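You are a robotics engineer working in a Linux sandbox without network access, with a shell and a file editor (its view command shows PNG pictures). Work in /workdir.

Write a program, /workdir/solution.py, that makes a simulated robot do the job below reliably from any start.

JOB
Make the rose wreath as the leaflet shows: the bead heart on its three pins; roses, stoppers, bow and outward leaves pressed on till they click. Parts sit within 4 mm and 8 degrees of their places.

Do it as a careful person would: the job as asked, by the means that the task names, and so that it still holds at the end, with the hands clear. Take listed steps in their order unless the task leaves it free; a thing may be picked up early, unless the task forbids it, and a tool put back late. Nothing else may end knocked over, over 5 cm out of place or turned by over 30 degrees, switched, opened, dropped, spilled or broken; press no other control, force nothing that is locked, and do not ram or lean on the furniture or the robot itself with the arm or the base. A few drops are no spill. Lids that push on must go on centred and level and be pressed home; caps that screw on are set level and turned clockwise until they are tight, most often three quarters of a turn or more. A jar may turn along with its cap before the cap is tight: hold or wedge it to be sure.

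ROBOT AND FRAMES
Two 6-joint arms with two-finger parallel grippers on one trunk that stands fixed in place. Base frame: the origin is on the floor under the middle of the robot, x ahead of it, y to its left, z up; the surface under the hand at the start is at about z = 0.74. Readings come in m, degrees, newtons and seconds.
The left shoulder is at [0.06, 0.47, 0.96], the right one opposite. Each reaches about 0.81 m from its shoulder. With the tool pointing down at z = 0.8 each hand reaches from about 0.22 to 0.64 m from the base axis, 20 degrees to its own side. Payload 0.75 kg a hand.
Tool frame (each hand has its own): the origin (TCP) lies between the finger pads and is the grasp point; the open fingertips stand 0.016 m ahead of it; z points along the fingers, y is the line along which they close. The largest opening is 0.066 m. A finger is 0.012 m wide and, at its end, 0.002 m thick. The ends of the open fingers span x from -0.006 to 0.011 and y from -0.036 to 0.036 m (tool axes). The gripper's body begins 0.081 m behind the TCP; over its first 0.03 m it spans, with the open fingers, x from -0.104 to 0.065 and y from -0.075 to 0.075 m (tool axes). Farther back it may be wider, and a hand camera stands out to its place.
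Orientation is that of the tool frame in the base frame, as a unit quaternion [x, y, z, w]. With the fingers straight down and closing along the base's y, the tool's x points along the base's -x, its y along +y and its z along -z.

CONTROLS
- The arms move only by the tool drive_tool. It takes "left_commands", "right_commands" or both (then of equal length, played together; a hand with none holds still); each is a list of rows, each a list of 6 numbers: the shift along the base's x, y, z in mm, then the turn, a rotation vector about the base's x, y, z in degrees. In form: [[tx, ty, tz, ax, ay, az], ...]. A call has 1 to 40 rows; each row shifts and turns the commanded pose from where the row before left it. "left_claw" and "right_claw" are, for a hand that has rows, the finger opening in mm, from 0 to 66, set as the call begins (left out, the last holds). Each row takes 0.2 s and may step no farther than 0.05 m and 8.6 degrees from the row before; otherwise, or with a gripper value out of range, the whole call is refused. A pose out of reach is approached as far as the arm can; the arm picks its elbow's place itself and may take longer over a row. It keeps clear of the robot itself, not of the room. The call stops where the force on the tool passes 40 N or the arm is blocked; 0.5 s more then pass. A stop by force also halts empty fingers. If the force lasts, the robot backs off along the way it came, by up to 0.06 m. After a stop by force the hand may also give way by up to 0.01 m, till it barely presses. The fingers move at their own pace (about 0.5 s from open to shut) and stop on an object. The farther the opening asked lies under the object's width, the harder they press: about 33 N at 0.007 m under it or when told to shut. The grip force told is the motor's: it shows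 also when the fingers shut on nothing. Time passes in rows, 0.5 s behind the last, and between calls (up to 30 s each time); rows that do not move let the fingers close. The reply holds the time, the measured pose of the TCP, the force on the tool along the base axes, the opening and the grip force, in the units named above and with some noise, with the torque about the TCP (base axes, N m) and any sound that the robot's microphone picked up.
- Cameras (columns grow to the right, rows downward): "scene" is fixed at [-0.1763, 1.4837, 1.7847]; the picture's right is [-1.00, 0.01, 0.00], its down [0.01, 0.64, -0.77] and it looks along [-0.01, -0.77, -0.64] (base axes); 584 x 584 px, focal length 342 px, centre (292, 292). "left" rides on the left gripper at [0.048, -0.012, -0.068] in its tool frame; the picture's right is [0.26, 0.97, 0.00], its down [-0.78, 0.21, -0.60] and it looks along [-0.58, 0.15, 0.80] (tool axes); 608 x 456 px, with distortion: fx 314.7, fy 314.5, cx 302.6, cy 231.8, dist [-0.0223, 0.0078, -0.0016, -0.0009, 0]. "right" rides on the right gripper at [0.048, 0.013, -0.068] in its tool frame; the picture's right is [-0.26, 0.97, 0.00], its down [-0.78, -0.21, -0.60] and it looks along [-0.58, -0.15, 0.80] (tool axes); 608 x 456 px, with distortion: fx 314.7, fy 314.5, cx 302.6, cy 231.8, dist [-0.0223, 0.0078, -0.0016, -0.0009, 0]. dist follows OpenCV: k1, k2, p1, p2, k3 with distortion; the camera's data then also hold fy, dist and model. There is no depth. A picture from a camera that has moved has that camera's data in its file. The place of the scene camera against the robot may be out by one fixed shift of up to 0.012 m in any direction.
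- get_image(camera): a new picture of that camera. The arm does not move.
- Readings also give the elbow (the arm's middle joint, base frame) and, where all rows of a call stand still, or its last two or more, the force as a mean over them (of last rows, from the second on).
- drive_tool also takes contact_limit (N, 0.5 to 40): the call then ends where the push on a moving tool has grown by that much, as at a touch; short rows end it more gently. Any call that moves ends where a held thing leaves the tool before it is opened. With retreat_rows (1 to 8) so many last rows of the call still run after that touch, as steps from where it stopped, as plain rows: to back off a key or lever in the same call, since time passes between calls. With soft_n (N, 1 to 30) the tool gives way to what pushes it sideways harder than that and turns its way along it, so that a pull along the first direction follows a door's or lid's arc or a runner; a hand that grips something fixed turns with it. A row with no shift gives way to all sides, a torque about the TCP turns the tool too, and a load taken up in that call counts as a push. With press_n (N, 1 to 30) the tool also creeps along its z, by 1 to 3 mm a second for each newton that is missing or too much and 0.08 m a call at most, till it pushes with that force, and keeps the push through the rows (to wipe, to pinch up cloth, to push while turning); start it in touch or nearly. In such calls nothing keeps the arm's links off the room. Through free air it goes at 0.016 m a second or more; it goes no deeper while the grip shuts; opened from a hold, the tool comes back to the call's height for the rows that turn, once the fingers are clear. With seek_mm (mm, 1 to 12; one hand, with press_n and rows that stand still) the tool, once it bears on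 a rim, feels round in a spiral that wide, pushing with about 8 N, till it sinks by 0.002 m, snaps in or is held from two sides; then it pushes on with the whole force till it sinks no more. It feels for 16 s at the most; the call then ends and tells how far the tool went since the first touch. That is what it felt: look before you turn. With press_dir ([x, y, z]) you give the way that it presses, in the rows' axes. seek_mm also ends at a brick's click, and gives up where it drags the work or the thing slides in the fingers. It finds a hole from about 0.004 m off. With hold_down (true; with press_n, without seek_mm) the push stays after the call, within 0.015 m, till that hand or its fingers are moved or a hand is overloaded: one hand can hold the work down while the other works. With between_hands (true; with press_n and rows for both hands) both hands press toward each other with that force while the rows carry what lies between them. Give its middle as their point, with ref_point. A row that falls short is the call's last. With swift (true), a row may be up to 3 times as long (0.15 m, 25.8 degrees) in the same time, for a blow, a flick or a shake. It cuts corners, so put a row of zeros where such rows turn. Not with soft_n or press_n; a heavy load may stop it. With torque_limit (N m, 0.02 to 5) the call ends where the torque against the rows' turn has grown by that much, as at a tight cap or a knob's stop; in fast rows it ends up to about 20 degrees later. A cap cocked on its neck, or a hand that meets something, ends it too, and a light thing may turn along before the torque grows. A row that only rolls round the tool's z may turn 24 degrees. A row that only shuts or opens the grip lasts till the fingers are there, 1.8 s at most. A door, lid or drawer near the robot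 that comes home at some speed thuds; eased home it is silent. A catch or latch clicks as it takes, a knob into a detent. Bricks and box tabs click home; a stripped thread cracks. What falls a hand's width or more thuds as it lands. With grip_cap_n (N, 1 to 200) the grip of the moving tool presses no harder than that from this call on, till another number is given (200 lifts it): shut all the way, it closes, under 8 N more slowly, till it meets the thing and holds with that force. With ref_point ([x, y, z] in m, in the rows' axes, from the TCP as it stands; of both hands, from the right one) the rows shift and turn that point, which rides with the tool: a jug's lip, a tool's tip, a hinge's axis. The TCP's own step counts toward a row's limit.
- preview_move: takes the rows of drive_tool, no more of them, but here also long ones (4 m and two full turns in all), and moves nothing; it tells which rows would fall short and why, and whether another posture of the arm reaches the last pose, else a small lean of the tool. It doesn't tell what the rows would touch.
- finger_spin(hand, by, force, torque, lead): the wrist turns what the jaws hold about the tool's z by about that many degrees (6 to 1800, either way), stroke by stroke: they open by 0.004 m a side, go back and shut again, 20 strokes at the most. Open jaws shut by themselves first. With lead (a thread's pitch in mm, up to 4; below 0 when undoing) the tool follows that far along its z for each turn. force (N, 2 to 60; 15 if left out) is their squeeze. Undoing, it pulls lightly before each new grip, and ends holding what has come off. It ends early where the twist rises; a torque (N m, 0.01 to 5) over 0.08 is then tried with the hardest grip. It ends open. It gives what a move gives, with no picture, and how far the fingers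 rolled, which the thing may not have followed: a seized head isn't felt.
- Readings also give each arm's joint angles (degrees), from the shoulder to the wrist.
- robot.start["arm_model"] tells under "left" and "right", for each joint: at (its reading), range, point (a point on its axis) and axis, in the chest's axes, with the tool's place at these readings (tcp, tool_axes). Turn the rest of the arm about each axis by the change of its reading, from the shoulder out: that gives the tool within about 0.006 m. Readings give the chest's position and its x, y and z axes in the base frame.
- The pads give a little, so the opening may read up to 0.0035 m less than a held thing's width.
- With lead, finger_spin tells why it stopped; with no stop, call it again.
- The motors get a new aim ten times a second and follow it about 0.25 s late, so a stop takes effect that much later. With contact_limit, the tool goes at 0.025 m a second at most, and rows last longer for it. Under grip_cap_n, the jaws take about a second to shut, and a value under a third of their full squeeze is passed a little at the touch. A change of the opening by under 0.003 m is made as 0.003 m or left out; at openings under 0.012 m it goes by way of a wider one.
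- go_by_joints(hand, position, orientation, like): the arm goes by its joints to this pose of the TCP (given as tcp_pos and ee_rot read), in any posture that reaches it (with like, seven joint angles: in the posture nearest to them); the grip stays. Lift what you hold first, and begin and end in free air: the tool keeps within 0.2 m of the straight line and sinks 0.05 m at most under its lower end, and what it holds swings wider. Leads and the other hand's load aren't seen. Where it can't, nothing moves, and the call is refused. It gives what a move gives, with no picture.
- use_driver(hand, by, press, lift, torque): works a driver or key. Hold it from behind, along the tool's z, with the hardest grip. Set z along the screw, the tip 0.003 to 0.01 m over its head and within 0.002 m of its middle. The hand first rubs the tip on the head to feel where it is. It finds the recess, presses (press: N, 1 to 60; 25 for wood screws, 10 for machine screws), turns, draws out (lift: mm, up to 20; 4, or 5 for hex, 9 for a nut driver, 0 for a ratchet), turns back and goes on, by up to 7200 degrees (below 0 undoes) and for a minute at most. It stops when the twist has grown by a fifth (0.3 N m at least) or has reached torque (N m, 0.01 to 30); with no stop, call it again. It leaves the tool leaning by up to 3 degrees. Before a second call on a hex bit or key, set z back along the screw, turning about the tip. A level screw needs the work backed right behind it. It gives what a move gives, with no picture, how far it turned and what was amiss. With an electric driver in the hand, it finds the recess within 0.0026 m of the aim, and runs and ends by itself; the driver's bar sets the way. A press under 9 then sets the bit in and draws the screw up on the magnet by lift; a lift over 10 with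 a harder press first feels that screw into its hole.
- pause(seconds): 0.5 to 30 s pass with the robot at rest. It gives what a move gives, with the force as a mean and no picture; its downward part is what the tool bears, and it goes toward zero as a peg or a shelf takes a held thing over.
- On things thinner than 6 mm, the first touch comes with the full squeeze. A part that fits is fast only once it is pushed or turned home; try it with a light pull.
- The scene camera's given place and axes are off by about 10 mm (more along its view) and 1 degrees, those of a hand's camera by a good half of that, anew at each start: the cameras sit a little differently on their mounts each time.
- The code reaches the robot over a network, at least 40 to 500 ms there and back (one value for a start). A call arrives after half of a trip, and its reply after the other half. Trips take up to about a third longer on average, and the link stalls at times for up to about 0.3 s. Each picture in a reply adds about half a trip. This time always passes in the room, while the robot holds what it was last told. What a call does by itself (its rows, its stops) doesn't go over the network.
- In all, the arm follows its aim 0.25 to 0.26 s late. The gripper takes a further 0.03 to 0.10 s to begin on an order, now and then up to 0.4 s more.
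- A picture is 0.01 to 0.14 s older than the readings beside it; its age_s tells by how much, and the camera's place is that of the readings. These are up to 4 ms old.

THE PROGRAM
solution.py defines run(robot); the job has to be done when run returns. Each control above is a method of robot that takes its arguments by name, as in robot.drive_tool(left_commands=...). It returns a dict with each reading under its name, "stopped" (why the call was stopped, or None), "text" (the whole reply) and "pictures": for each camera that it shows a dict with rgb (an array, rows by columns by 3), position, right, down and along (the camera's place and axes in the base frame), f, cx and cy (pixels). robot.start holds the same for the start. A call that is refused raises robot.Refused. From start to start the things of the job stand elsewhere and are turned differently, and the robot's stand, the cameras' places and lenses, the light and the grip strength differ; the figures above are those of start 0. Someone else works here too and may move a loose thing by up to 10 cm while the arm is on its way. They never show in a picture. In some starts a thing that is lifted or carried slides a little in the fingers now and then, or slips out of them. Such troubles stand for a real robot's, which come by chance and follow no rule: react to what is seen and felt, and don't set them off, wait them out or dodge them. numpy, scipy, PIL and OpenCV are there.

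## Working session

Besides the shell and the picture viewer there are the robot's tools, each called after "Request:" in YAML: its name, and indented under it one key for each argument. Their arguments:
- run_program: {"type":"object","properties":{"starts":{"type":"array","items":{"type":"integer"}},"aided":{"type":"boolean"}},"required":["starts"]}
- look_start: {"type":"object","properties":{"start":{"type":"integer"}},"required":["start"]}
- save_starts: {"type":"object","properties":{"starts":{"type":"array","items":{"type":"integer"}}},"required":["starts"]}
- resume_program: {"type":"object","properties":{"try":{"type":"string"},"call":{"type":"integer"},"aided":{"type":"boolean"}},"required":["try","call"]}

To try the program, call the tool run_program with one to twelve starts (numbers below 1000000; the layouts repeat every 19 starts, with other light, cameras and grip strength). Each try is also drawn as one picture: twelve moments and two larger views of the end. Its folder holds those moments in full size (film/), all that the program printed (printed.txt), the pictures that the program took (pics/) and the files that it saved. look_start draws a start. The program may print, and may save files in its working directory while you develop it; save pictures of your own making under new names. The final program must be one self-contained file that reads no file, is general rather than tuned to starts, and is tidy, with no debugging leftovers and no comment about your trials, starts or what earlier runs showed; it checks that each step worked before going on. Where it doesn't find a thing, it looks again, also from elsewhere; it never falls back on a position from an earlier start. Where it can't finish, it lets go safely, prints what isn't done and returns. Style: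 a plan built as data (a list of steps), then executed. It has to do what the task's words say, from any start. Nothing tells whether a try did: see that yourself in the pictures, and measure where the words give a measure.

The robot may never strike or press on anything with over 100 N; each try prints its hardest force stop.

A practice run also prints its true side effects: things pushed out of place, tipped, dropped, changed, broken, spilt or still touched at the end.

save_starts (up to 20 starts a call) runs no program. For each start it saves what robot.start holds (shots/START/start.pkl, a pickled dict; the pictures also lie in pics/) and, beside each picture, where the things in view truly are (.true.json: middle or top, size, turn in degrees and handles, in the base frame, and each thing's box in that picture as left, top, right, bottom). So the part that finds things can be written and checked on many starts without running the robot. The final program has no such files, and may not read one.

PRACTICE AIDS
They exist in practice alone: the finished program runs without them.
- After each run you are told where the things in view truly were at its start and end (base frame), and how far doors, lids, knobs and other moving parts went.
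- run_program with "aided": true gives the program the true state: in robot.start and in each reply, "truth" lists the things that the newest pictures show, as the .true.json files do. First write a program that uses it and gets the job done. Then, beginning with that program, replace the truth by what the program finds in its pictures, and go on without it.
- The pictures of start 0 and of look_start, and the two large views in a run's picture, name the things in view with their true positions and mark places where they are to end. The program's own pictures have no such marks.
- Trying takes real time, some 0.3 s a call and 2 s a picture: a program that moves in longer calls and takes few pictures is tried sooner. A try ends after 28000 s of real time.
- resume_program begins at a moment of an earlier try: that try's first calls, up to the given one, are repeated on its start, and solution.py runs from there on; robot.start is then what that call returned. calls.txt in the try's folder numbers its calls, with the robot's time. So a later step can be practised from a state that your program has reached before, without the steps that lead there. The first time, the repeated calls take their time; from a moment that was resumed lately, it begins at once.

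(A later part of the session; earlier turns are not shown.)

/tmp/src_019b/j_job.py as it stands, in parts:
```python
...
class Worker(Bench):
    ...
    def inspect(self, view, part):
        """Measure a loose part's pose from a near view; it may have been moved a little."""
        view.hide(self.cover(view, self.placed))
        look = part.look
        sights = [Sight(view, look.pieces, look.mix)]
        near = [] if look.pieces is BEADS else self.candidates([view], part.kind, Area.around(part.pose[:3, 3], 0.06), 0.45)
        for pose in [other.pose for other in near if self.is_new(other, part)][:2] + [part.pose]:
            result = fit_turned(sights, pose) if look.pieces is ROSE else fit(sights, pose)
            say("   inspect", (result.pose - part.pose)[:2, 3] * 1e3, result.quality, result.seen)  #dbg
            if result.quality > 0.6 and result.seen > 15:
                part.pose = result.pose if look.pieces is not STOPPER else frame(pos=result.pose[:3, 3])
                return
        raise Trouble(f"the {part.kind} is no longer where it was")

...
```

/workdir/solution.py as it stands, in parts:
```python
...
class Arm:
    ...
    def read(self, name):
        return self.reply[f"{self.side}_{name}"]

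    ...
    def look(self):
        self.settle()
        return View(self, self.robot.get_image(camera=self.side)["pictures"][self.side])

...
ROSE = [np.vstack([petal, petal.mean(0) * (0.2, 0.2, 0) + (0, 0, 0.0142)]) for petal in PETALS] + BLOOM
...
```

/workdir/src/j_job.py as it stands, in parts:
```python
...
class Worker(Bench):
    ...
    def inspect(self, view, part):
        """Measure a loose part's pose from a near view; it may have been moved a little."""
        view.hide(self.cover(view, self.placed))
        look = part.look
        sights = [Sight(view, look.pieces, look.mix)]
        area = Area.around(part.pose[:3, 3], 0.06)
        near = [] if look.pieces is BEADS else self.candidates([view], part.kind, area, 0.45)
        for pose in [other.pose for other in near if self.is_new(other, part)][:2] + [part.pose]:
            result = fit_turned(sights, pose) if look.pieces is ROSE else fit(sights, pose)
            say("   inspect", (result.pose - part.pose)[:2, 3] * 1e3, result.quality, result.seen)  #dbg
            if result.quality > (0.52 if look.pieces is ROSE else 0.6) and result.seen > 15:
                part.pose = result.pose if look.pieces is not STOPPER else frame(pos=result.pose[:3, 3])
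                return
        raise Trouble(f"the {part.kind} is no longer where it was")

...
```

```bash
cd /workdir; grep -h -B4 -A9 "inspect .* 0\.5[0-9] " runs/021_start41/out.txt | cut -c1-190 | head -40; grep -B3 -A8 "inspect .* 0\.5[0-9] " runs/019_start37/out.txt | cut -c1-200
```

```text
   form [-0.28, 0.1] 0.61 q 0.84 786
survey {'red rose': [[296, -314], [380, -376]], 'cream rose': [[534, -182], [256, -228], [436, -142]], 'pink rose': [[446, -222], [518, -292], [266, -142], [640, -176], [344, -162], [602, -2
stopper [123.0, 0.0] left from [236.0, 198.0] cost 0.38 lean 8.0 via None call 149
   inspect [1.15, -2.16] 0.5 50
   inspect [1.29, -2.08] 0.55 51
stopper: the stopper is no longer where it was
TROUBLE the stopper is no longer where it was call 152 [(None, '', 0.0325, [0.24, 0.198, 0.82])]
   form [0.31, -0.18] 0.64 q 0.86 1083
   strays stopper [(np.float32(0.258), [236.0, 196.0]), (np.float32(0.201), [548.0, -606.0]), (np.float32(0.164), [330.0, -524.0]), (np.float32(0.163), [388.0, -572.0]), (np.float32(0.0), [4
survey {'red rose': [[296, -312], [380, -376]], 'cream rose': [[256, -228], [534, -182], [434, -142]], 'pink rose': [[518, -292], [264, -140], [446, -224], [604, -278], [344, -162], [640, -1
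stopper [123.0, 0.0] left from [254.0, 258.0] cost 0.41 lean 8.0 via None call 183
   inspect [1.5, -1.0] 0.57 50
   inspect [1.5, -1.0] 0.57 50
stopper: the stopper is no longer where it was
TROUBLE the stopper is no longer where it was call 186 [(None, '', 0.0325, [0.257, 0.258, 0.821])]
   form [-0.17, 0.1] 0.53 q 0.86 926
   strays stopper [(np.float32(0.274), [236.0, 198.0]), (np.float32(0.263), [254.0, 258.0]), (np.float32(0.2), [548.0, -606.0]), (np.float32(0.164), [388.0, -568.0]), (np.float32(0.157), [33
survey {'red rose': [[296, -314], [380, -376]], 'cream rose': [[534, -182], [256, -228], [436, -142]], 'pink rose': [[518, -294], [264, -140], [640, -176], [602, -280], [446, -224], [344, -1
stopper [123.0, 0.0] left from [654.0, 338.0] cost 6.39 lean 16.0 via None call 216
   inspect [1.28, -0.85] 0.9 50
   at [0.63, 0.2, 0.8] 1 
   shut [-0.33, -0.25, 0.16] [0.03, -0.01, -0.0] 0.87 w 16.8 g 24.3 grip [6.96, -0.24, 23.36]
   form [-0.98, -0.46] -0.26 q 0.89 689
survey {'red rose': [], 'cream rose': [[660, -328], [456, -408]], 'pink rose': [[478, -316], [588, -96], [390, -316], [492, -160], [428, -238], [398, -160]], 'bead heart': [[358, 407]], 'leaf sprig': 
cream rose [82.0, -36.0] right from [660.0, -328.0] cost 2.74 lean 22.0 via None call 223
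   inspect [11.31, 0.76] 0.52 141
   inspect [1.27, 2.32] 0.46 161
cream rose: the cream rose is no longer where it was
TROUBLE the cream rose is no longer where it was call 227 [(None, 'snap', 0.0601, [0.631, -0.339, 0.816])]
   form [0.21, 0.32] -0.27 q 0.88 983
   strays cream rose [(np.float32(0.205), [670.0, -330.0]), (np.float32(0.0), [334.0, -534.0]), (np.float32(0.0), [344.0, -556.0]), (np.float32(0.0), [466.0, -544.0])]
survey {'red rose': [], 'cream rose': [[456, -408], [660, -328, '?']], 'pink rose': [[480, -316], [488, -158], [588, -96], [390, -316], [398, -158], [430, -240]], 'bead heart': [[358, 407]], 'leaf spr
cream rose [82.0, -36.0] right from [456.0, -408.0] cost 2.95 lean 22.0 via None call 255
   inspect [2.39, 2.0] 0.87 187
```

```bash
cd /workdir; python3 - <<'E'
import sys;sys.path.insert(0,'/tmp');from ed import *
sub('src/j_job.py','''result.quality > (0.52 if look.pieces is ROSE else 0.6) and''','''result.quality > 0.6 and''')
E
python3 dev/build.py dev/rec.py dev/e8.py; python3 -c "import ast;ast.parse(open('/workdir/solution.py').read())"
```

```text
(no output)
```

Request:
run_program:
  starts: [57,68,69,70,71,72,73,74,75,76,77,78]

```text
start 57: the program ran to its end; ended at 1495 s after 802 calls; force stops 0; side effects: none; picture: runs/025_start57/film.png
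truly, at the start (base frame, m): pegged heart form middle [0.392, 0.17, 0.762], turned -90.0 degrees; leaf sprig middle [0.28, 0.443, 0.75], turned -76.0 degrees; leaf sprig middle [0.264, 0.244, 0.75], turned -80.0 degrees; leaf sprig middle [0.57, 0.576, 0.75], turned -151.0 degrees; leaf sprig middle [0.594, 0.311, 0.75], turned 27.0 degrees; eyelet bead heart middle [0.373, 0.52, 0.747], turned -88.0 degrees; cream silk rose middle [0.378, -0.063, 0.76], turned -17.0 degrees; cream silk rose middle [0.261, -0.055, 0.76], turned -43.0 degrees; cream silk rose middle [0.555, -0.237, 0.76], turned -19.0 degrees; pink silk rose middle [0.261, -0.135, 0.76], turned 51.0 degrees; pink silk rose middle [0.445, -0.245, 0.76], turned 2.0 degrees; red silk rose middle [0.238, -0.227, 0.76], turned 146.0 degrees; red silk rose middle [0.378, -0.136, 0.76], turned 170.0 degrees; pink silk rose middle [0.606, -0.157, 0.76], turned -16.0 degrees; pink silk rose middle [0.576, -0.078, 0.76], turned -92.0 degrees; pink silk rose middle [0.347, -0.216, 0.76], turned -53.0 degrees
truly, at the end (base frame, m): pegged heart form middle [0.392, 0.174, 0.762], turned -91.0 degrees; leaf sprig middle [0.541, 0.068, 0.774], turned -115.0 degrees; leaf sprig middle [0.419, 0.343, 0.774], turned 11.0 degrees; leaf sprig middle [0.542, 0.279, 0.774], turned -68.0 degrees; leaf sprig middle [0.418, 0.004, 0.774], turned 166.0 degrees; eyelet bead heart middle [0.394, 0.174, 0.771], turned -91.0 degrees; cream silk rose middle [0.465, 0.137, 0.784], turned 5.0 degrees; cream silk rose middle [0.466, 0.209, 0.784], turned -151.0 degrees; cream silk rose middle [0.322, 0.175, 0.784], turned -11.0 degrees; pink silk rose middle [0.364, 0.146, 0.784], turned -50.0 degrees; pink silk rose middle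 [0.364, 0.202, 0.784], turned 89.0 degrees; red silk rose middle [0.413, 0.147, 0.784], turned 15.0 degrees; red silk rose middle [0.413, 0.201, 0.784], turned 42.0 degrees; pink silk rose middle [0.46, 0.082, 0.784], turned -135.0 degrees; pink silk rose middle [0.462, 0.264, 0.784], turned 159.0 degrees; pink silk rose middle [0.411, 0.254, 0.784], turned -61.0 degrees

start 68: the program ran to its end; ended at 1339 s after 831 calls; force stops 0; side effects: none; picture: runs/025_start68/film.png
truly, at the start (base frame, m): pegged heart form middle [0.392, 0.07, 0.762], turned -90.0 degrees; leaf sprig middle [0.247, 0.297, 0.75], turned -79.0 degrees; leaf sprig middle [0.257, 0.196, 0.75], turned -81.0 degrees; leaf sprig middle [0.645, 0.536, 0.75], turned 41.0 degrees; leaf sprig middle [0.61, 0.313, 0.75], turned -59.0 degrees; eyelet bead heart middle [0.353, 0.426, 0.747], turned -87.0 degrees; cream silk rose middle [0.347, -0.262, 0.76], turned -67.0 degrees; cream silk rose middle [0.255, -0.156, 0.76], turned -53.0 degrees; cream silk rose middle [0.617, -0.257, 0.76], turned -25.0 degrees; pink silk rose middle [0.243, -0.235, 0.76], turned 4.0 degrees; pink silk rose middle [0.536, -0.154, 0.76], turned -159.0 degrees; red silk rose middle [0.267, -0.309, 0.76], turned -124.0 degrees; red silk rose middle [0.536, -0.247, 0.76], turned 87.0 degrees; pink silk rose middle [0.358, -0.169, 0.76], turned -118.0 degrees; pink silk rose middle [0.436, -0.24, 0.76], turned -15.0 degrees; pink silk rose middle [0.258, -0.389, 0.76], turned -107.0 degrees
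truly, at the end (base frame, m): pegged heart form middle [0.389, 0.076, 0.762], turned -92.0 degrees; leaf sprig middle [0.419, 0.244, 0.774], turned 10.0 degrees; leaf sprig middle [0.541, 0.178, 0.774], turned -68.0 degrees; leaf sprig middle [0.412, -0.095, 0.774], turned 171.0 degrees; leaf sprig middle [0.535, -0.034, 0.774], turned -117.0 degrees; eyelet bead heart middle [0.392, 0.076, 0.771], turned -92.0 degrees; cream silk rose middle [0.318, 0.078, 0.784], turned -172.0 degrees; cream silk rose middle [0.463, 0.109, 0.784], turned 23.0 degrees; cream silk rose middle [0.46, 0.037, 0.784], turned -39.0 degrees; pink silk rose middle [0.403, -0.005, 0.784], turned -126.0 degrees; pink silk rose middle [0.454, -0.018, 0.784], turned -82.0 degrees; red silk rose middle [0.408, 0.048, 0.784], turned 114.0 degrees; red silk rose middle [0.41, 0.102, 0.784], turned 118.0 degrees; pink silk rose middle [0.359, 0.049, 0.784], turned 48.0 degrees; pink silk rose middle [0.409, 0.155, 0.784], turned 82.0 degrees; pink silk rose middle [0.46, 0.164, 0.784], turned 138.0 degrees

start 69: the program ran to its end; ended at 2057 s after 1027 calls; force stops 0; side effects: none; picture: runs/025_start69/film.png
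truly, at the start (base frame, m): pegged heart form middle [0.392, 0.07, 0.762], turned -90.0 degrees; leaf sprig middle [0.247, 0.3, 0.75], turned -92.0 degrees; leaf sprig middle [0.302, 0.191, 0.75], turned -79.0 degrees; leaf sprig middle [0.571, 0.543, 0.75], turned -134.0 degrees; leaf sprig middle [0.559, 0.333, 0.75], turned -82.0 degrees; eyelet bead heart middle [0.351, 0.428, 0.747], turned -95.0 degrees; cream silk rose middle [0.401, -0.254, 0.76], turned -145.0 degrees; cream silk rose middle [0.239, -0.368, 0.76], turned 55.0 degrees; cream silk rose middle [0.613, -0.294, 0.76], turned -57.0 degrees; pink silk rose middle [0.32, -0.235, 0.76], turned 59.0 degrees; pink silk rose middle [0.431, -0.174, 0.76], turned 97.0 degrees; red silk rose middle [0.24, -0.241, 0.76], turned -81.0 degrees; red silk rose middle [0.59, -0.125, 0.76], turned 20.0 degrees; pink silk rose middle [0.282, -0.152, 0.76], turned 122.0 degrees; pink silk rose middle [0.502, -0.268, 0.76], turned 72.0 degrees; pink silk rose middle [0.445, -0.354, 0.76], turned 161.0 degrees
truly, at the end (base frame, m): pegged heart form middle [0.388, 0.063, 0.762], turned -90.0 degrees; leaf sprig middle [0.302, 0.191, 0.75], turned -79.0 degrees; leaf sprig middle [0.571, 0.543, 0.75], turned -134.0 degrees; leaf sprig middle [0.559, 0.333, 0.75], turned -82.0 degrees; eyelet bead heart middle [0.351, 0.428, 0.747], turned -95.0 degrees; cream silk rose middle [0.46, 0.027, 0.784], turned 20.0 degrees; cream silk rose middle [0.46, 0.099, 0.784], turned 24.0 degrees; cream silk rose middle [0.613, -0.294, 0.76], turned -57.0 degrees; pink silk rose middle [0.32, -0.235, 0.76], turned 59.0 degrees; pink silk rose middle [0.431, -0.174, 0.76], turned 97.0 degrees; red silk rose middle [0.408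, 0.036, 0.784], turned 130.0 degrees; red silk rose middle [0.408, 0.09, 0.784], turned 44.0 degrees; pink silk rose middle [0.282, -0.152, 0.76], turned 122.0 degrees; pink silk rose middle [0.502, -0.268, 0.76], turned 72.0 degrees; pink silk rose middle [0.445, -0.354, 0.76], turned 161.0 degrees; pink silk rose middle [0.648, -0.377, 0.76], turned 2.0 degrees

start 70: the program ran to its end; ended at 1167 s after 731 calls; force stops 0; side effects: none; picture: runs/025_start70/film.png
truly, at the start (base frame, m): pegged heart form middle [0.392, 0.07, 0.762], turned -90.0 degrees; leaf sprig middle [0.244, 0.347, 0.75], turned -91.0 degrees; leaf sprig middle [0.311, 0.195, 0.75], turned -67.0 degrees; leaf sprig middle [0.566, 0.501, 0.75], turned -46.0 degrees; leaf sprig middle [0.564, 0.368, 0.75], turned -58.0 degrees; eyelet bead heart middle [0.372, 0.432, 0.747], turned -89.0 degrees; cream silk rose middle [0.342, -0.293, 0.76], turned -55.0 degrees; cream silk rose middle [0.256, -0.155, 0.76], turned -52.0 degrees; cream silk rose middle [0.586, -0.281, 0.76], turned -38.0 degrees; pink silk rose middle [0.247, -0.33, 0.76], turned 77.0 degrees; pink silk rose middle [0.466, -0.313, 0.76], turned -14.0 degrees; red silk rose middle [0.243, -0.241, 0.76], turned -170.0 degrees; red silk rose middle [0.574, -0.193, 0.76], turned -142.0 degrees; pink silk rose middle [0.44, -0.154, 0.76], turned 86.0 degrees; pink silk rose middle [0.49, -0.229, 0.76], turned 5.0 degrees; pink silk rose middle [0.541, -0.375, 0.76], turned -142.0 degrees
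truly, at the end (base frame, m): pegged heart form middle [0.394, 0.068, 0.762], turned -89.0 degrees; leaf sprig middle [0.425, -0.101, 0.774], turned 169.0 degrees; leaf sprig middle [0.542, 0.177, 0.774], turned -69.0 degrees; leaf sprig middle [0.416, 0.238, 0.774], turned 12.0 degrees; leaf sprig middle [0.546, -0.034, 0.774], turned -114.0 degrees; eyelet bead heart middle [0.396, 0.069, 0.771], turned -89.0 degrees; cream silk rose middle [0.324, 0.067, 0.784], turned 123.0 degrees; cream silk rose middle [0.466, 0.105, 0.784], turned 42.0 degrees; cream silk rose middle [0.468, 0.033, 0.784], turned -34.0 degrees; pink silk rose middle [0.461, 0.16, 0.784], turned -164.0 degrees; pink silk rose middle [0.411, 0.149, 0.784], turned -79.0 degrees; red silk rose middle [0.415, 0.042, 0.784], turned 53.0 degrees; red silk rose middle [0.414, 0.096, 0.784], turned -115.0 degrees; pink silk rose middle [0.365, 0.096, 0.784], turned 96.0 degrees; pink silk rose middle [0.366, 0.04, 0.784], turned -28.0 degrees; pink silk rose middle [0.413, -0.011, 0.784], turned -94.0 degrees

start 71: the program ran to its end; ended at 1247 s after 761 calls; force stops 0; side effects: none; picture: runs/025_start71/film.png
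truly, at the start (base frame, m): pegged heart form middle [0.392, 0.07, 0.762], turned -90.0 degrees; leaf sprig middle [0.292, 0.295, 0.75], turned -80.0 degrees; leaf sprig middle [0.264, 0.139, 0.75], turned -94.0 degrees; leaf sprig middle [0.58, 0.514, 0.75], turned 7.0 degrees; leaf sprig middle [0.562, 0.417, 0.75], turned -132.0 degrees; eyelet bead heart middle [0.352, 0.434, 0.747], turned -90.0 degrees; cream silk rose middle [0.362, -0.23, 0.76], turned -85.0 degrees; cream silk rose middle [0.289, -0.153, 0.76], turned 123.0 degrees; cream silk rose middle [0.502, -0.291, 0.76], turned 39.0 degrees; pink silk rose middle [0.264, -0.232, 0.76], turned 66.0 degrees; pink silk rose middle [0.427, -0.151, 0.76], turned -32.0 degrees; red silk rose middle [0.271, -0.351, 0.76], turned -165.0 degrees; red silk rose middle [0.361, -0.305, 0.76], turned 53.0 degrees; pink silk rose middle [0.609, -0.299, 0.76], turned 84.0 degrees; pink silk rose middle [0.521, -0.197, 0.76], turned -166.0 degrees; pink silk rose middle [0.603, -0.209, 0.76], turned 106.0 degrees
truly, at the end (base frame, m): pegged heart form middle [0.394, 0.068, 0.762], turned -90.0 degrees; leaf sprig middle [0.419, 0.236, 0.774], turned 12.0 degrees; leaf sprig middle [0.422, -0.102, 0.774], turned 169.0 degrees; leaf sprig middle [0.543, 0.174, 0.774], turned -67.0 degrees; leaf sprig middle [0.544, -0.037, 0.774], turned -115.0 degrees; eyelet bead heart middle [0.395, 0.068, 0.771], turned -90.0 degrees; cream silk rose middle [0.324, 0.068, 0.784], turned -62.0 degrees; cream silk rose middle [0.467, 0.103, 0.784], turned 175.0 degrees; cream silk rose middle [0.466, 0.031, 0.784], turned -110.0 degrees; pink silk rose middle [0.412, 0.148, 0.784], turned -130.0 degrees; pink silk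 rose middle [0.462, -0.024, 0.784], turned 45.0 degrees; red silk rose middle [0.415, 0.041, 0.784], turned 80.0 degrees; red silk rose middle [0.415, 0.095, 0.784], turned -60.0 degrees; pink silk rose middle [0.463, 0.158, 0.784], turned 107.0 degrees; pink silk rose middle [0.411, -0.012, 0.784], turned -140.0 degrees; pink silk rose middle [0.366, 0.096, 0.784], turned 125.0 degrees

start 72: the program ran to its end; ended at 1447 s after 743 calls; force stops 0; side effects: none; picture: runs/025_start72/film.png
truly, at the start (base frame, m): pegged heart form middle [0.392, 0.07, 0.762], turned -90.0 degrees; leaf sprig middle [0.255, 0.321, 0.75], turned -58.0 degrees; leaf sprig middle [0.263, 0.19, 0.75], turned -76.0 degrees; leaf sprig middle [0.583, 0.549, 0.75], turned 12.0 degrees; leaf sprig middle [0.566, 0.433, 0.75], turned -50.0 degrees; eyelet bead heart middle [0.348, 0.432, 0.747], turned -88.0 degrees; cream silk rose middle [0.487, -0.151, 0.76], turned -52.0 degrees; cream silk rose middle [0.261, -0.155, 0.76], turned -43.0 degrees; cream silk rose middle [0.568, -0.38, 0.76], turned 156.0 degrees; pink silk rose middle [0.267, -0.239, 0.76], turned 66.0 degrees; pink silk rose middle [0.623, -0.266, 0.76], turned 145.0 degrees; red silk rose middle [0.347, -0.341, 0.76], turned 155.0 degrees; red silk rose middle [0.373, -0.243, 0.76], turned -170.0 degrees; pink silk rose middle [0.391, -0.17, 0.76], turned -88.0 degrees; pink silk rose middle [0.613, -0.174, 0.76], turned -103.0 degrees; pink silk rose middle [0.539, -0.23, 0.76], turned 173.0 degrees
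truly, at the end (base frame, m): pegged heart form middle [0.388, 0.068, 0.762], turned -89.0 degrees; leaf sprig middle [0.42, -0.101, 0.774], turned 170.0 degrees; leaf sprig middle [0.409, 0.237, 0.774], turned 13.0 degrees; leaf sprig middle [0.54, -0.033, 0.774], turned -112.0 degrees; leaf sprig middle [0.534, 0.178, 0.774], turned -66.0 degrees; eyelet bead heart middle [0.39, 0.069, 0.771], turned -89.0 degrees; cream silk rose middle [0.461, 0.033, 0.784], turned -69.0 degrees; cream silk rose middle [0.459, 0.105, 0.784], turned 26.0 degrees; cream silk rose middle [0.317, 0.066, 0.784], turned -149.0 degrees; pink silk rose middle [0.458, -0.022, 0.784], turned -68.0 degrees; pink silk rose middle [0.359, 0.095, 0.784], turned 171.0 degrees; red silk rose middle [0.409, 0.041, 0.784], turned -27.0 degrees; red silk rose middle [0.408, 0.095, 0.784], turned -4.0 degrees; pink silk rose middle [0.404, 0.148, 0.784], turned 71.0 degrees; pink silk rose middle [0.454, 0.16, 0.784], turned -155.0 degrees; pink silk rose middle [0.407, -0.012, 0.784], turned -158.0 degrees

start 73: the program ran to its end; ended at 1648 s after 829 calls; force stops 0; side effects: none; picture: runs/025_start73/film.png
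truly, at the start (base frame, m): pegged heart form middle [0.342, 0.02, 0.762], turned -90.0 degrees; leaf sprig middle [0.303, 0.352, 0.75], turned -108.0 degrees; leaf sprig middle [0.229, 0.18, 0.75], turned -100.0 degrees; leaf sprig middle [0.499, 0.449, 0.75], turned -95.0 degrees; leaf sprig middle [0.5, 0.3, 0.75], turned -81.0 degrees; eyelet bead heart middle [0.307, 0.376, 0.747], turned -88.0 degrees; cream silk rose middle [0.308, -0.293, 0.76], turned -77.0 degrees; cream silk rose middle [0.309, -0.215, 0.76], turned -31.0 degrees; cream silk rose middle [0.439, -0.384, 0.76], turned 86.0 degrees; pink silk rose middle [0.224, -0.249, 0.76], turned 46.0 degrees; pink silk rose middle [0.425, -0.198, 0.76], turned -15.0 degrees; red silk rose middle [0.225, -0.371, 0.76], turned -10.0 degrees; red silk rose middle [0.341, -0.43, 0.76], turned -154.0 degrees; pink silk rose middle [0.588, -0.248, 0.76], turned -48.0 degrees; pink silk rose middle [0.556, -0.363, 0.76], turned 135.0 degrees; pink silk rose middle [0.397, -0.272, 0.76], turned -52.0 degrees
truly, at the end (base frame, m): pegged heart form middle [0.371, 0.02, 0.762], turned -92.0 degrees; leaf sprig middle [0.401, 0.188, 0.774], turned 11.0 degrees; leaf sprig middle [0.394, -0.151, 0.774], turned 167.0 degrees; leaf sprig middle [0.523, 0.122, 0.774], turned -69.0 degrees; leaf sprig middle [0.518, -0.089, 0.774], turned -115.0 degrees; eyelet bead heart middle [0.372, 0.019, 0.771], turned -92.0 degrees; cream silk rose middle [0.301, 0.022, 0.784], turned 77.0 degrees; cream silk rose middle [0.445, 0.053, 0.784], turned 110.0 degrees; cream silk rose middle [0.443, -0.019, 0.784], turned 106.0 degrees; pink silk rose middle [0.443, 0.108, 0.784], turned 52.0 degrees; pink silk rose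 middle [0.437, -0.074, 0.784], turned -97.0 degrees; red silk rose middle [0.391, -0.008, 0.784], turned -147.0 degrees; red silk rose middle [0.393, 0.046, 0.784], turned 38.0 degrees; pink silk rose middle [0.392, 0.099, 0.784], turned -7.0 degrees; pink silk rose middle [0.342, -0.007, 0.784], turned 128.0 degrees; pink silk rose middle [0.386, -0.061, 0.784], turned -177.0 degrees

start 74: the program ran to its end; ended at 1402 s after 739 calls; force stops 0; side effects: none; picture: runs/025_start74/film.png
truly, at the start (base frame, m): pegged heart form middle [0.392, 0.07, 0.762], turned -90.0 degrees; leaf sprig middle [0.252, 0.306, 0.75], turned -65.0 degrees; leaf sprig middle [0.269, 0.201, 0.75], turned -103.0 degrees; leaf sprig middle [0.55, 0.437, 0.75], turned 133.0 degrees; leaf sprig middle [0.598, 0.177, 0.75], turned -179.0 degrees; eyelet bead heart middle [0.345, 0.431, 0.747], turned -93.0 degrees; cream silk rose middle [0.64, -0.212, 0.76], turned 121.0 degrees; cream silk rose middle [0.324, -0.364, 0.76], turned 114.0 degrees; cream silk rose middle [0.411, -0.317, 0.76], turned -89.0 degrees; pink silk rose middle [0.593, -0.092, 0.76], turned -70.0 degrees; pink silk rose middle [0.257, -0.151, 0.76], turned 116.0 degrees; red silk rose middle [0.312, -0.235, 0.76], turned 3.0 degrees; red silk rose middle [0.647, -0.354, 0.76], turned -79.0 degrees; pink silk rose middle [0.421, -0.149, 0.76], turned -98.0 degrees; pink silk rose middle [0.49, -0.259, 0.76], turned -82.0 degrees; pink silk rose middle [0.56, -0.341, 0.76], turned 85.0 degrees
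truly, at the end (base frame, m): pegged heart form middle [0.389, 0.07, 0.762], turned -91.0 degrees; leaf sprig middle [0.414, -0.1, 0.774], turned 167.0 degrees; leaf sprig middle [0.416, 0.239, 0.774], turned 12.0 degrees; leaf sprig middle [0.539, 0.175, 0.774], turned -68.0 degrees; leaf sprig middle [0.537, -0.036, 0.774], turned -115.0 degrees; eyelet bead heart middle [0.39, 0.071, 0.771], turned -91.0 degrees; cream silk rose middle [0.461, 0.033, 0.784], turned 118.0 degrees; cream silk rose middle [0.318, 0.071, 0.784], turned -70.0 degrees; cream silk rose middle [0.462, 0.105, 0.784], turned 73.0 degrees; pink silk rose middle [0.459, 0.16, 0.784], turned -1.0 degrees; pink silk rose middle [0.408, 0.15, 0.784], turned 169.0 degrees; red silk rose middle [0.409, 0.043, 0.784], turned 153.0 degrees; red silk rose middle [0.41, 0.097, 0.784], turned -37.0 degrees; pink silk rose middle [0.405, -0.01, 0.784], turned -82.0 degrees; pink silk rose middle [0.361, 0.099, 0.784], turned -57.0 degrees; pink silk rose middle [0.36, 0.043, 0.784], turned 84.0 degrees

start 75: the program ran to its end; ended at 1247 s after 787 calls; force stops 0; side effects: none; picture: runs/025_start75/film.png
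truly, at the start (base frame, m): pegged heart form middle [0.392, 0.07, 0.762], turned -90.0 degrees; leaf sprig middle [0.255, 0.32, 0.75], turned -91.0 degrees; leaf sprig middle [0.278, 0.175, 0.75], turned -73.0 degrees; leaf sprig middle [0.555, 0.466, 0.75], turned -106.0 degrees; leaf sprig middle [0.551, 0.355, 0.75], turned 20.0 degrees; eyelet bead heart middle [0.37, 0.408, 0.747], turned -90.0 degrees; cream silk rose middle [0.458, -0.405, 0.76], turned -144.0 degrees; cream silk rose middle [0.316, -0.192, 0.76], turned -39.0 degrees; cream silk rose middle [0.589, -0.356, 0.76], turned -152.0 degrees; pink silk rose middle [0.591, -0.093, 0.76], turned 155.0 degrees; pink silk rose middle [0.492, -0.158, 0.76], turned -16.0 degrees; red silk rose middle [0.271, -0.299, 0.76], turned -88.0 degrees; red silk rose middle [0.64, -0.231, 0.76], turned -122.0 degrees; pink silk rose middle [0.485, -0.312, 0.76], turned 153.0 degrees; pink silk rose middle [0.401, -0.157, 0.76], turned -57.0 degrees; pink silk rose middle [0.395, -0.316, 0.76], turned 86.0 degrees
truly, at the end (base frame, m): pegged heart form middle [0.392, 0.07, 0.762], turned -87.0 degrees; leaf sprig middle [0.428, -0.099, 0.774], turned 171.0 degrees; leaf sprig middle [0.409, 0.239, 0.774], turned 16.0 degrees; leaf sprig middle [0.537, 0.182, 0.774], turned -68.0 degrees; leaf sprig middle [0.547, -0.027, 0.774], turned -111.0 degrees; eyelet bead heart middle [0.394, 0.07, 0.771], turned -87.0 degrees; cream silk rose middle [0.322, 0.066, 0.784], turned -92.0 degrees; cream silk rose middle [0.463, 0.109, 0.784], turned -178.0 degrees; cream silk rose middle [0.467, 0.037, 0.784], turned -148.0 degrees; pink silk rose middle [0.457, 0.164, 0.784], turned -99.0 degrees; pink silk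 rose middle [0.365, 0.04, 0.784], turned -63.0 degrees; red silk rose middle [0.414, 0.044, 0.784], turned 153.0 degrees; red silk rose middle [0.412, 0.097, 0.784], turned -88.0 degrees; pink silk rose middle [0.414, -0.01, 0.784], turned -168.0 degrees; pink silk rose middle [0.363, 0.096, 0.784], turned -58.0 degrees; pink silk rose middle [0.465, -0.018, 0.784], turned 18.0 degrees

start 76: the program ran to its end; ended at 1776 s after 885 calls; force stops 0; side effects: none; picture: runs/025_start76/film.png
truly, at the start (base frame, m): pegged heart form middle [0.392, 0.17, 0.762], turned -90.0 degrees; leaf sprig middle [0.28, 0.443, 0.75], turned -76.0 degrees; leaf sprig middle [0.264, 0.244, 0.75], turned -80.0 degrees; leaf sprig middle [0.569, 0.576, 0.75], turned -151.0 degrees; leaf sprig middle [0.594, 0.311, 0.75], turned 27.0 degrees; eyelet bead heart middle [0.373, 0.52, 0.747], turned -88.0 degrees; cream silk rose middle [0.378, -0.063, 0.76], turned -17.0 degrees; cream silk rose middle [0.261, -0.055, 0.76], turned -43.0 degrees; cream silk rose middle [0.555, -0.237, 0.76], turned -19.0 degrees; pink silk rose middle [0.261, -0.135, 0.76], turned 51.0 degrees; pink silk rose middle [0.445, -0.245, 0.76], turned 2.0 degrees; red silk rose middle [0.238, -0.227, 0.76], turned 146.0 degrees; red silk rose middle [0.378, -0.136, 0.76], turned 170.0 degrees; pink silk rose middle [0.606, -0.157, 0.76], turned -16.0 degrees; pink silk rose middle [0.576, -0.078, 0.76], turned -92.0 degrees; pink silk rose middle [0.347, -0.216, 0.76], turned -53.0 degrees
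truly, at the end (base frame, m): pegged heart form middle [0.391, 0.171, 0.762], turned -91.0 degrees; leaf sprig middle [0.28, 0.443, 0.75], turned -76.0 degrees; leaf sprig middle [0.264, 0.244, 0.75], turned -80.0 degrees; leaf sprig middle [0.569, 0.576, 0.75], turned -151.0 degrees; leaf sprig middle [0.594, 0.311, 0.75], turned 27.0 degrees; eyelet bead heart middle [0.373, 0.52, 0.747], turned -88.0 degrees; cream silk rose middle [0.464, 0.134, 0.784], turned 4.0 degrees; cream silk rose middle [0.464, 0.206, 0.784], turned -150.0 degrees; cream silk rose middle [0.321, 0.171, 0.784], turned 25.0 degrees; pink silk rose middle [0.363, 0.143, 0.784], turned -45.0 degrees; pink silk rose middle [0.41, 0.251, 0.784], turned 134.0 degrees; red silk rose middle [0.412, 0.143, 0.784], turned 14.0 degrees; red silk rose middle [0.412, 0.197, 0.784], turned 42.0 degrees; pink silk rose middle [0.408, 0.091, 0.784], turned 9.0 degrees; pink silk rose middle [0.359, -0.018, 0.765], turned 138.0 degrees; pink silk rose middle [0.459, 0.079, 0.784], turned -43.0 degrees

start 77: the program ran to its end; ended at 1476 s after 816 calls; force stops 0; side effects: none; picture: runs/025_start77/film.png
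truly, at the start (base frame, m): pegged heart form middle [0.392, -0.03, 0.762], turned -90.0 degrees; leaf sprig middle [0.255, 0.224, 0.75], turned -85.0 degrees; leaf sprig middle [0.278, 0.097, 0.75], turned -130.0 degrees; leaf sprig middle [0.572, 0.328, 0.75], turned -7.0 degrees; leaf sprig middle [0.706, 0.455, 0.75], turned -48.0 degrees; eyelet bead heart middle [0.372, 0.332, 0.747], turned -90.0 degrees; cream silk rose middle [0.334, -0.337, 0.76], turned -75.0 degrees; cream silk rose middle [0.545, -0.384, 0.76], turned 67.0 degrees; pink silk rose middle [0.502, -0.303, 0.76], turned -175.0 degrees; pink silk rose middle [0.426, -0.271, 0.76], turned 47.0 degrees; red silk rose middle [0.542, -0.474, 0.76], turned 153.0 degrees; red silk rose middle [0.601, -0.196, 0.76], turned 38.0 degrees; pink silk rose middle [0.334, -0.254, 0.76], turned -117.0 degrees; pink silk rose middle [0.246, -0.451, 0.76], turned 5.0 degrees; pink silk rose middle [0.47, -0.426, 0.76], turned 1.0 degrees; red stopper middle [0.501, 0.249, 0.75], turned -101.0 degrees
truly, at the end (base frame, m): pegged heart form middle [0.393, -0.03, 0.762], turned -88.0 degrees; leaf sprig middle [0.412, 0.14, 0.774], turned 11.0 degrees; leaf sprig middle [0.547, -0.128, 0.774], turned -111.0 degrees; leaf sprig middle [0.537, 0.083, 0.774], turned -64.0 degrees; leaf sprig middle [0.427, -0.199, 0.774], turned 168.0 degrees; eyelet bead heart middle [0.395, -0.031, 0.771], turned -88.0 degrees; cream silk rose middle [0.322, -0.033, 0.784], turned 122.0 degrees; cream silk rose middle [0.466, -0.063, 0.784], turned 147.0 degrees; cream silk rose middle [0.464, 0.009, 0.784], turned 97.0 degrees; pink silk rose middle [0.407, 0.05, 0.784], turned -132.0 degrees; pink silk rose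 middle [0.363, -0.003, 0.784], turned -93.0 degrees; red silk rose middle [0.412, -0.002, 0.784], turned -148.0 degrees; red silk rose middle [0.414, -0.056, 0.784], turned 62.0 degrees; pink silk rose middle [0.365, -0.059, 0.784], turned 157.0 degrees; pink silk rose middle [0.465, -0.118, 0.784], turned 143.0 degrees; pink silk rose middle [0.457, 0.063, 0.784], turned 41.0 degrees

start 78: the program ran to its end; ended at 1246 s after 751 calls; force stops 0; side effects: none; picture: runs/025_start78/film.png
truly, at the start (base frame, m): pegged heart form middle [0.356, 0.07, 0.762], turned -90.0 degrees; leaf sprig middle [0.256, 0.297, 0.75], turned -84.0 degrees; leaf sprig middle [0.255, 0.177, 0.75], turned -132.0 degrees; eyelet bead heart middle [0.34, 0.427, 0.747], turned -87.0 degrees; cream silk rose middle [0.503, -0.315, 0.76], turned 10.0 degrees; cream silk rose middle [0.358, -0.179, 0.76], turned -157.0 degrees; cream silk rose middle [0.425, -0.326, 0.76], turned -3.0 degrees; pink silk rose middle [0.246, -0.208, 0.76], turned -179.0 degrees; pink silk rose middle [0.558, -0.123, 0.76], turned -20.0 degrees; red silk rose middle [0.235, -0.363, 0.76], turned -21.0 degrees; red silk rose middle [0.436, -0.185, 0.76], turned -108.0 degrees; pink silk rose middle [0.523, -0.236, 0.76], turned 54.0 degrees; pink silk rose middle [0.61, -0.314, 0.76], turned -6.0 degrees; pink silk rose middle [0.317, -0.348, 0.76], turned -44.0 degrees; pink silk rose middle [0.424, -0.4, 0.76], turned -37.0 degrees; red stopper middle [0.588, 0.287, 0.75], turned -27.0 degrees
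truly, at the end (base frame, m): pegged heart form middle [0.365, 0.073, 0.762], turned -90.0 degrees; leaf sprig middle [0.391, 0.242, 0.774], turned 11.0 degrees; leaf sprig middle [0.393, -0.096, 0.774], turned 169.0 degrees; leaf sprig middle [0.514, 0.18, 0.774], turned -68.0 degrees; leaf sprig middle [0.514, -0.032, 0.774], turned -116.0 degrees; eyelet bead heart middle [0.367, 0.073, 0.771], turned -90.0 degrees; cream silk rose middle [0.438, 0.037, 0.784], turned 10.0 degrees; cream silk rose middle [0.295, 0.074, 0.784], turned -134.0 degrees; cream silk rose middle [0.438, 0.109, 0.784], turned -141.0 degrees; pink silk rose middle [0.383, 0.153, 0.784], turned 58.0 degrees; pink silk rose middle [0.434, 0.164, 0.784], turned -61.0 degrees; red silk rose middle [0.386, 0.046, 0.784], turned -145.0 degrees; red silk rose middle [0.386, 0.1, 0.784], turned 120.0 degrees; pink silk rose middle [0.337, 0.046, 0.784], turned 24.0 degrees; pink silk rose middle [0.337, 0.102, 0.784], turned 19.0 degrees; pink silk rose middle [0.433, -0.018, 0.784], turned -86.0 degrees
```

```bash
cd /workdir; python3 dev/brief.py 025 | grep -v "^[0-9]* bead.*watch4 $" | cut -c1-210 | head -70
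```

```text
== 025_start57 END cpu 61.455986328 wall 1365.295855998993 calls 802
204 cream[-61.0, 0.0] r [ 556. -240.] c3.8 l27.0 dabs0   the cream rose is no longer where it was call 208 [(None, 'snap', 0.0595, [0.524, -0.256, 0.819])]
   dabs [1, 1, 1, 1, 1, 1, 1, 1, 1, 1, 1, 1, 1, 1, 1, 3, 1, 1, 1]
== 025_start68 END cpu 54.223816331 wall 1265.9423570632935 calls 831
775 bow[-126.0, 0.0] l [288. -21.] c6.3 l0.0 dabs3  1.6/5q0.5 4.7/6q0.5
   dabs [2, 1, 1, 1, 1, 1, 1, 1, 1, 1, 1, 1, 1, 1, 1, 1, 1, 1, 3]
== 025_start69 END cpu 351.679980241 wall 1568.730959892273 calls 1027
164 cream[82.0, 36.0] l [228. -12.] c0.05 l0.0 dabs1   what was taken for a cream rose is none call 203 [(None, 'snap', 0.0659, [0.356, -0.217, 0.849])] what was taken for a cream rose is none call 241 [(None, 
321 cream[82.0, -36.0] r [ 398. -256.] c2.01 l16.0 dabs0   the cream rose is no longer where it was call 324 [(None, 'snap', 0.0601, [0.403, -0.24, 0.831])]
352 cream[82.0, -36.0] r [ 490. -204.] c2.26 l16.0 dabs0   the cream rose is no longer where it was call 356 [(None, 'snap', 0.0601, [0.48, -0.194, 0.818])] what was taken for a cream rose is none call 395 [(No
456 cream[82.0, -36.0] r [ 278. -290.] c2.1 l16.0 dabs2   what was taken for a cream rose is none call 498 [(None, 'snap', 0.0659, [0.584, -0.244, 0.844])] what was taken for a cream rose is none call 536 [(Non
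   dabs [1, 1, 1, 2]
== 025_start70 END cpu 48.152352598 wall 1170.3941178321838 calls 731
202 cream[-61.0, 0.0] r [ 334. -292.] c0.27 l8.0 dabs1  1.2/4q0.2 1.0/4q0.2
   dabs [1, 1, 1, 2, 1, 1, 1, 1, 1, 1, 1, 1, 1, 1, 1, 1, 1, 2, 1]
== 025_start71 END cpu 47.497405606 wall 1251.0795295238495 calls 761
241 pink[-19.0, -28.0] r [ 522. -372.] c0.92 l8.0 dabs1  0.7/9q0.2 0.1/8q0.3
   dabs [1, 1, 3, 1, 1, 1, 1, 1, 1, 1, 1, 1, 1, 1, 1, 1, 1, 3, 1]
== 025_start72 END cpu 47.683214653 wall 1353.1191692352295 calls 743
   dabs [1, 1, 1, 1, 1, 1, 1, 1, 1, 1, 1, 1, 1, 1, 1, 1, 1, 1, 1]
== 025_start73 END cpu 62.868859509 wall 1539.7435069084167 calls 829
130 red[30.0, -27.0] r [ 224. -372.] c0.24 l0.0 dabs0   the fingers did not get down to the red rose call 138 [(None, 'snap', 0.0602, [0.222, -0.373, 0.8])]
468 bead[0.0, 0.0] l [294. 374.] c7.98 l7.0 dabs0 watch6 
   dabs [4, 2, 1, 1, 1, 1, 1, 1, 1, 1, 1, 1, 1, 1, 1, 5, 1, 2, 1]
== 025_start74 END cpu 47.286718848 wall 1315.9462838172913 calls 739
   dabs [1, 1, 1, 4, 1, 1, 1, 1, 1, 1, 1, 1, 1, 1, 1, 1, 1, 1, 2]
== 025_start75 END cpu 47.831617789 wall 1239.968992948532 calls 787
220 cream[82.0, -36.0] r [ 584. -356.] c2.75 l22.0 dabs1  14.6/0q0.0 13.3/0q0.0
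   dabs [1, 1, 1, 1, 1, 1, 1, 1, 1, 1, 2, 1, 1, 1, 1, 1, 1, 1, 1]
== 025_start76 END cpu 221.246004356 wall 1403.2690999507904 calls 885
436 pink[78.0, 91.0] l [324.  36.] c0.06 l0.0 dabs0   the pink rose is no longer where it was call 440 [(None, 'snap', 0.0601, [0.323, 0.043, 0.82])] what was taken for a pink rose is none call 479 [(None, 'sna
584 pink[78.0, 91.0] r [ 464. -434.] c5.08 l8.0 via dabs0   the pink rose is no longer where it was call 588 [(None, 'snap', 0.0596, [0.453, -0.435, 0.825])]
617 pink[78.0, 91.0] r [ 448. -412.] c5.08 l8.0 via dabs0   the pink rose is no longer where it was call 621 [(None, 'snap', 0.0596, [0.438, -0.415, 0.827])] what was taken for a pink rose is none call 659 [(No
688 pink[78.0, 91.0] r [ 464. -434.] c5.08 l0.0 via dabs0   the pink rose is no longer where it was call 692 [(None, 'snap', 0.0596, [0.462, -0.436, 0.824])]
721 pink[78.0, 91.0] r [ 448. -412.] c5.08 l0.0 via dabs0   the pink rose is no longer where it was call 725 [(None, 'snap', 0.0596, [0.448, -0.415, 0.826])] what was taken for a pink rose is none call 763 [(No
791 pink[78.0, 91.0] r [ 464. -434.] c5.08 l0.0 via dabs0   the pink rose is no longer where it was call 795 [(None, 'snap', 0.0596, [0.461, -0.437, 0.825])]
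824 pink[78.0, 91.0] r [ 448. -412.] c5.08 l0.0 via dabs0   the pink rose is no longer where it was call 828 [(None, 'snap', 0.0596, [0.446, -0.413, 0.826])] what was taken for a pink rose is none call 866 [(No
   dabs [1, 1, 1, 2, 1, 1, 1, 1, 1, 1]
== 025_start77 END cpu 49.366598964 wall 1414.6654369831085 calls 816
368 pink[78.0, 91.0] l [217.  15.] c0.38 l8.0 dabs11  7.6/0q0.1 7.1/0q0.1 7.5/0q0.2 7.9/0q0.2
   dabs [1, 1, 1, 1, 1, 1, 1, 1, 1, 1, 11, 1, 1, 1, 1, 1, 1, 1, 1]
== 025_start78 END cpu 45.309892695 wall 1211.3636417388916 calls 751
   dabs [1, 2, 2, 1, 1, 1, 1, 1, 1, 1, 1, 1, 1, 1, 1, 1, 1, 1, 1]
```

```bash
cd /workdir; grep -v "^     \|   form \|   held\|   at\|^cream rose:" runs/025_start69/out.txt | sed "s/np.float32//g; s/'pink rose'.*//" | cut -c1-230 | head -60
```

```text
form guess 9.74 2
calib left 9 [0.28, 0.34, 0.42] 0.73 [-2.29, -3.04, 3.65] [-0.33, 0.12, 0.13, 0.0, -0.07, -0.01, -0.92, 1.67, 0.59]
calib right 18 [0.34, 0.42, 0.45] 1.47 [2.66, 2.4, -4.06] [0.14, -0.19, -0.23, 1.39, 0.11, -0.1, -4.2, -0.16, -2.76]
   strays cream rose [((0.262), [400.0, -258.0]), ((0.226), [618.0, -298.0]), ((0.006), [320.0, -236.0]), ((0.003), [430.0, -176.0]), ((0.001), [334.0, -538.0])]
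   strays pink rose [((0.268), [320.0, -236.0]), ((0.259), [430.0, -176.0]), ((0.177), [466.0, -538.0]), ((0.025), [334.0, -538.0]), ((0.022), [344.0, -554.0])]
survey {'red rose': [[240, -244], [586, -126]], 'cream rose': [[236, -368], [400, -258, '?'], [618, -298, '?']], 
red rose [30.0, 27.0] right from [586.0, -126.0] cost 1.95 lean 27.0 via None call 89
   inspect [1.25, -0.08] 0.84 158
   shut [-0.04, -0.06, 0.39] [0.42, -0.13, 0.74] 0.66 w 43.0 g 33.1 grip [14.06, 0.27, 33.68]
red rose [30.0, -27.0] right from [240.0, -244.0] cost 0.92 lean 16.0 via None call 120
   inspect [-0.64, 1.29] 0.93 172
   shut [0.25, -0.56, 0.33] [0.06, -0.09, -0.43] 0.76 w 43.0 g 32.7 grip [11.32, 0.09, 34.22]
cream rose [82.0, 36.0] right from [236.0, -368.0] cost 5.16 lean 0.0 via [228.0, -12.0] call 147
   inspect [2.67, -0.92] 0.95 172
   shut [0.25, -0.13, 0.16] [0.13, -0.0, 0.49] 0.83 w 43.5 g 33.2 grip [3.11, -0.21, 35.66]
   set [-0.41, 0.21, 0.21]
cream rose [82.0, 36.0] left from [227.59, -11.79] cost 0.05 lean 0.0 via None call 164
   inspect [-0.17, -1.54] 0.88 192
   shut [-0.03, 0.01, 0.56] [-0.1, -0.0, -0.36] 0.88 w 43.3 g 33.1 grip [1.78, 0.08, 36.09]
   drawn [3.25, 2.44, -0.0] [1.34, -0.17, 0.17]
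EXAMINE cream rose [400.0, -258.0] 3 tilt 0.0 score 0.34 call 203
TROUBLE what was taken for a cream rose is none call 203 [(None, 'snap', 0.0659, [0.356, -0.217, 0.849])]
   strays cream rose [((0.264), [400.0, -258.0]), ((0.226), [616.0, -296.0]), ((0.002), [430.0, -176.0]), ((0.002), [320.0, -236.0]), ((0.0), [330.0, -530.0])]
   strays pink rose [((0.268), [320.0, -236.0]), ((0.259), [430.0, -176.0]), ((0.16), [464.0, -534.0]), ((0.029), [330.0, -530.0]), ((0.023), [342.0, -552.0])]
survey {'red rose': [], 'cream rose': [[616, -296, '?'], [400, -258, '?']], 
EXAMINE cream rose [616.0, -296.0] 3 tilt 0.0 score 0.23 call 241
TROUBLE what was taken for a cream rose is none call 241 [(None, 'snap', 0.0659, [0.583, -0.243, 0.85])]
   strays cream rose [((0.272), [400.0, -258.0]), ((0.242), [616.0, -298.0]), ((0.01), [318.0, -236.0]), ((0.007), [280.0, -154.0]), ((0.004), [430.0, -176.0])]
   strays pink rose [((0.268), [280.0, -154.0]), ((0.26), [318.0, -236.0]), ((0.259), [430.0, -176.0]), ((0.17), [466.0, -542.0]), ((0.027), [334.0, -536.0])]
survey {'red rose': [], 'cream rose': [[788, 302, '?'], [400, -258, '?']], 
EXAMINE cream rose [788.0, 302.0] 3 tilt 62.0 score 0.13 call 282
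TROUBLE what was taken for a cream rose is none call 282 [(None, 'snap', 0.0659, [0.648, 0.403, 0.853])]
   strays cream rose [((0.263), [400.0, -258.0]), ((0.225), [618.0, -298.0]), ((0.008), [320.0, -236.0]), ((0.005), [502.0, -268.0]), ((0.001), [430.0, -176.0])]
   strays pink rose [((0.267), [320.0, -236.0]), ((0.26), [430.0, -176.0]), ((0.25), [502.0, -268.0]), ((0.173), [466.0, -538.0]), ((0.027), [334.0, -538.0])]
survey {'red rose': [], 'cream rose': [[400, -258, '?'], [618, -298, '?']], 
EXAMINE cream rose [400.0, -258.0] 3 tilt 0.0 score 0.4 call 321
cream rose [82.0, -36.0] right from [398.0, -256.0] cost 2.01 lean 16.0 via None call 321
   inspect [0.0, 0.0] 0.0 192
TROUBLE the cream rose is no longer where it was call 324 [(None, 'snap', 0.0601, [0.403, -0.24, 0.831])]
   strays cream rose [((0.227), [616.0, -296.0]), ((0.002), [320.0, -236.0]), ((0.001), [330.0, -530.0]), ((0.0), [342.0, -552.0]), ((0.0), [464.0, -536.0])]
   strays pink rose [((0.268), [320.0, -236.0]), ((0.165), [464.0, -536.0]), ((0.027), [330.0, -530.0]), ((0.022), [342.0, -552.0])]
survey {'red rose': [], 'cream rose': [[490, -204], [616, -296, '?']], 
cream rose [82.0, -36.0] right from [490.0, -204.0] cost 2.26 lean 16.0 via None call 352
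   inspect [7.72, 8.59] 0.28 204
   inspect [-1.59, -3.51] 0.26 163
TROUBLE the cream rose is no longer where it was call 356 [(None, 'snap', 0.0601, [0.48, -0.194, 0.818])]
   strays cream rose [((0.241), [616.0, -298.0]), ((0.232), [496.0, -202.0]), ((0.003), [318.0, -236.0]), ((0.0), [334.0, -536.0]), ((0.0), [344.0, -558.0])]
   strays pink rose [((0.262), [318.0, -236.0]), ((0.17), [466.0, -544.0]), ((0.026), [334.0, -536.0]), ((0.023), [344.0, -558.0])]
survey {'red rose': [], 'cream rose': [[616, -298, '?'], [496, -202, '?']], 
EXAMINE cream rose [616.0, -298.0] 3 tilt 0.0 score 0.25 call 395
TROUBLE what was taken for a cream rose is none call 395 [(None, 'snap', 0.0659, [0.584, -0.244, 0.852])]
   strays cream rose [((0.225), [618.0, -298.0]), ((0.222), [494.0, -204.0]), ((0.006), [320.0, -236.0]), ((0.004), [430.0, -176.0]), ((0.002), [334.0, -538.0])]
   strays pink rose [((0.266), [320.0, -236.0]), ((0.258), [430.0, -176.0]), ((0.175), [466.0, -538.0]), ((0.025), [334.0, -538.0]), ((0.024), [344.0, -556.0])]
survey {'red rose': [], 'cream rose': [[494, -204, '?'], [618, -298, '?']], 
EXAMINE cream rose [494.0, -204.0] 3 tilt 62.0 score 0.46 call 433
   righting 4.51 [np.float64(12.0), np.float64(50.0)] [[494.0, -202.0], [281.0, -276.0]]
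EXAMINE cream rose [275.71, -284.07] 3 tilt 0.0 score 0.52 call 456
cream rose [82.0, -36.0] right from [277.71, -290.07] cost 2.1 lean 16.0 via None call 456
   inspect [0.54, 2.08] 0.93 168
   shut [0.3, -0.87, 0.09] [0.01, 0.07, 0.29] 0.77 w 43.3 g 32.5 grip [11.2, 0.5, 33.93]
```

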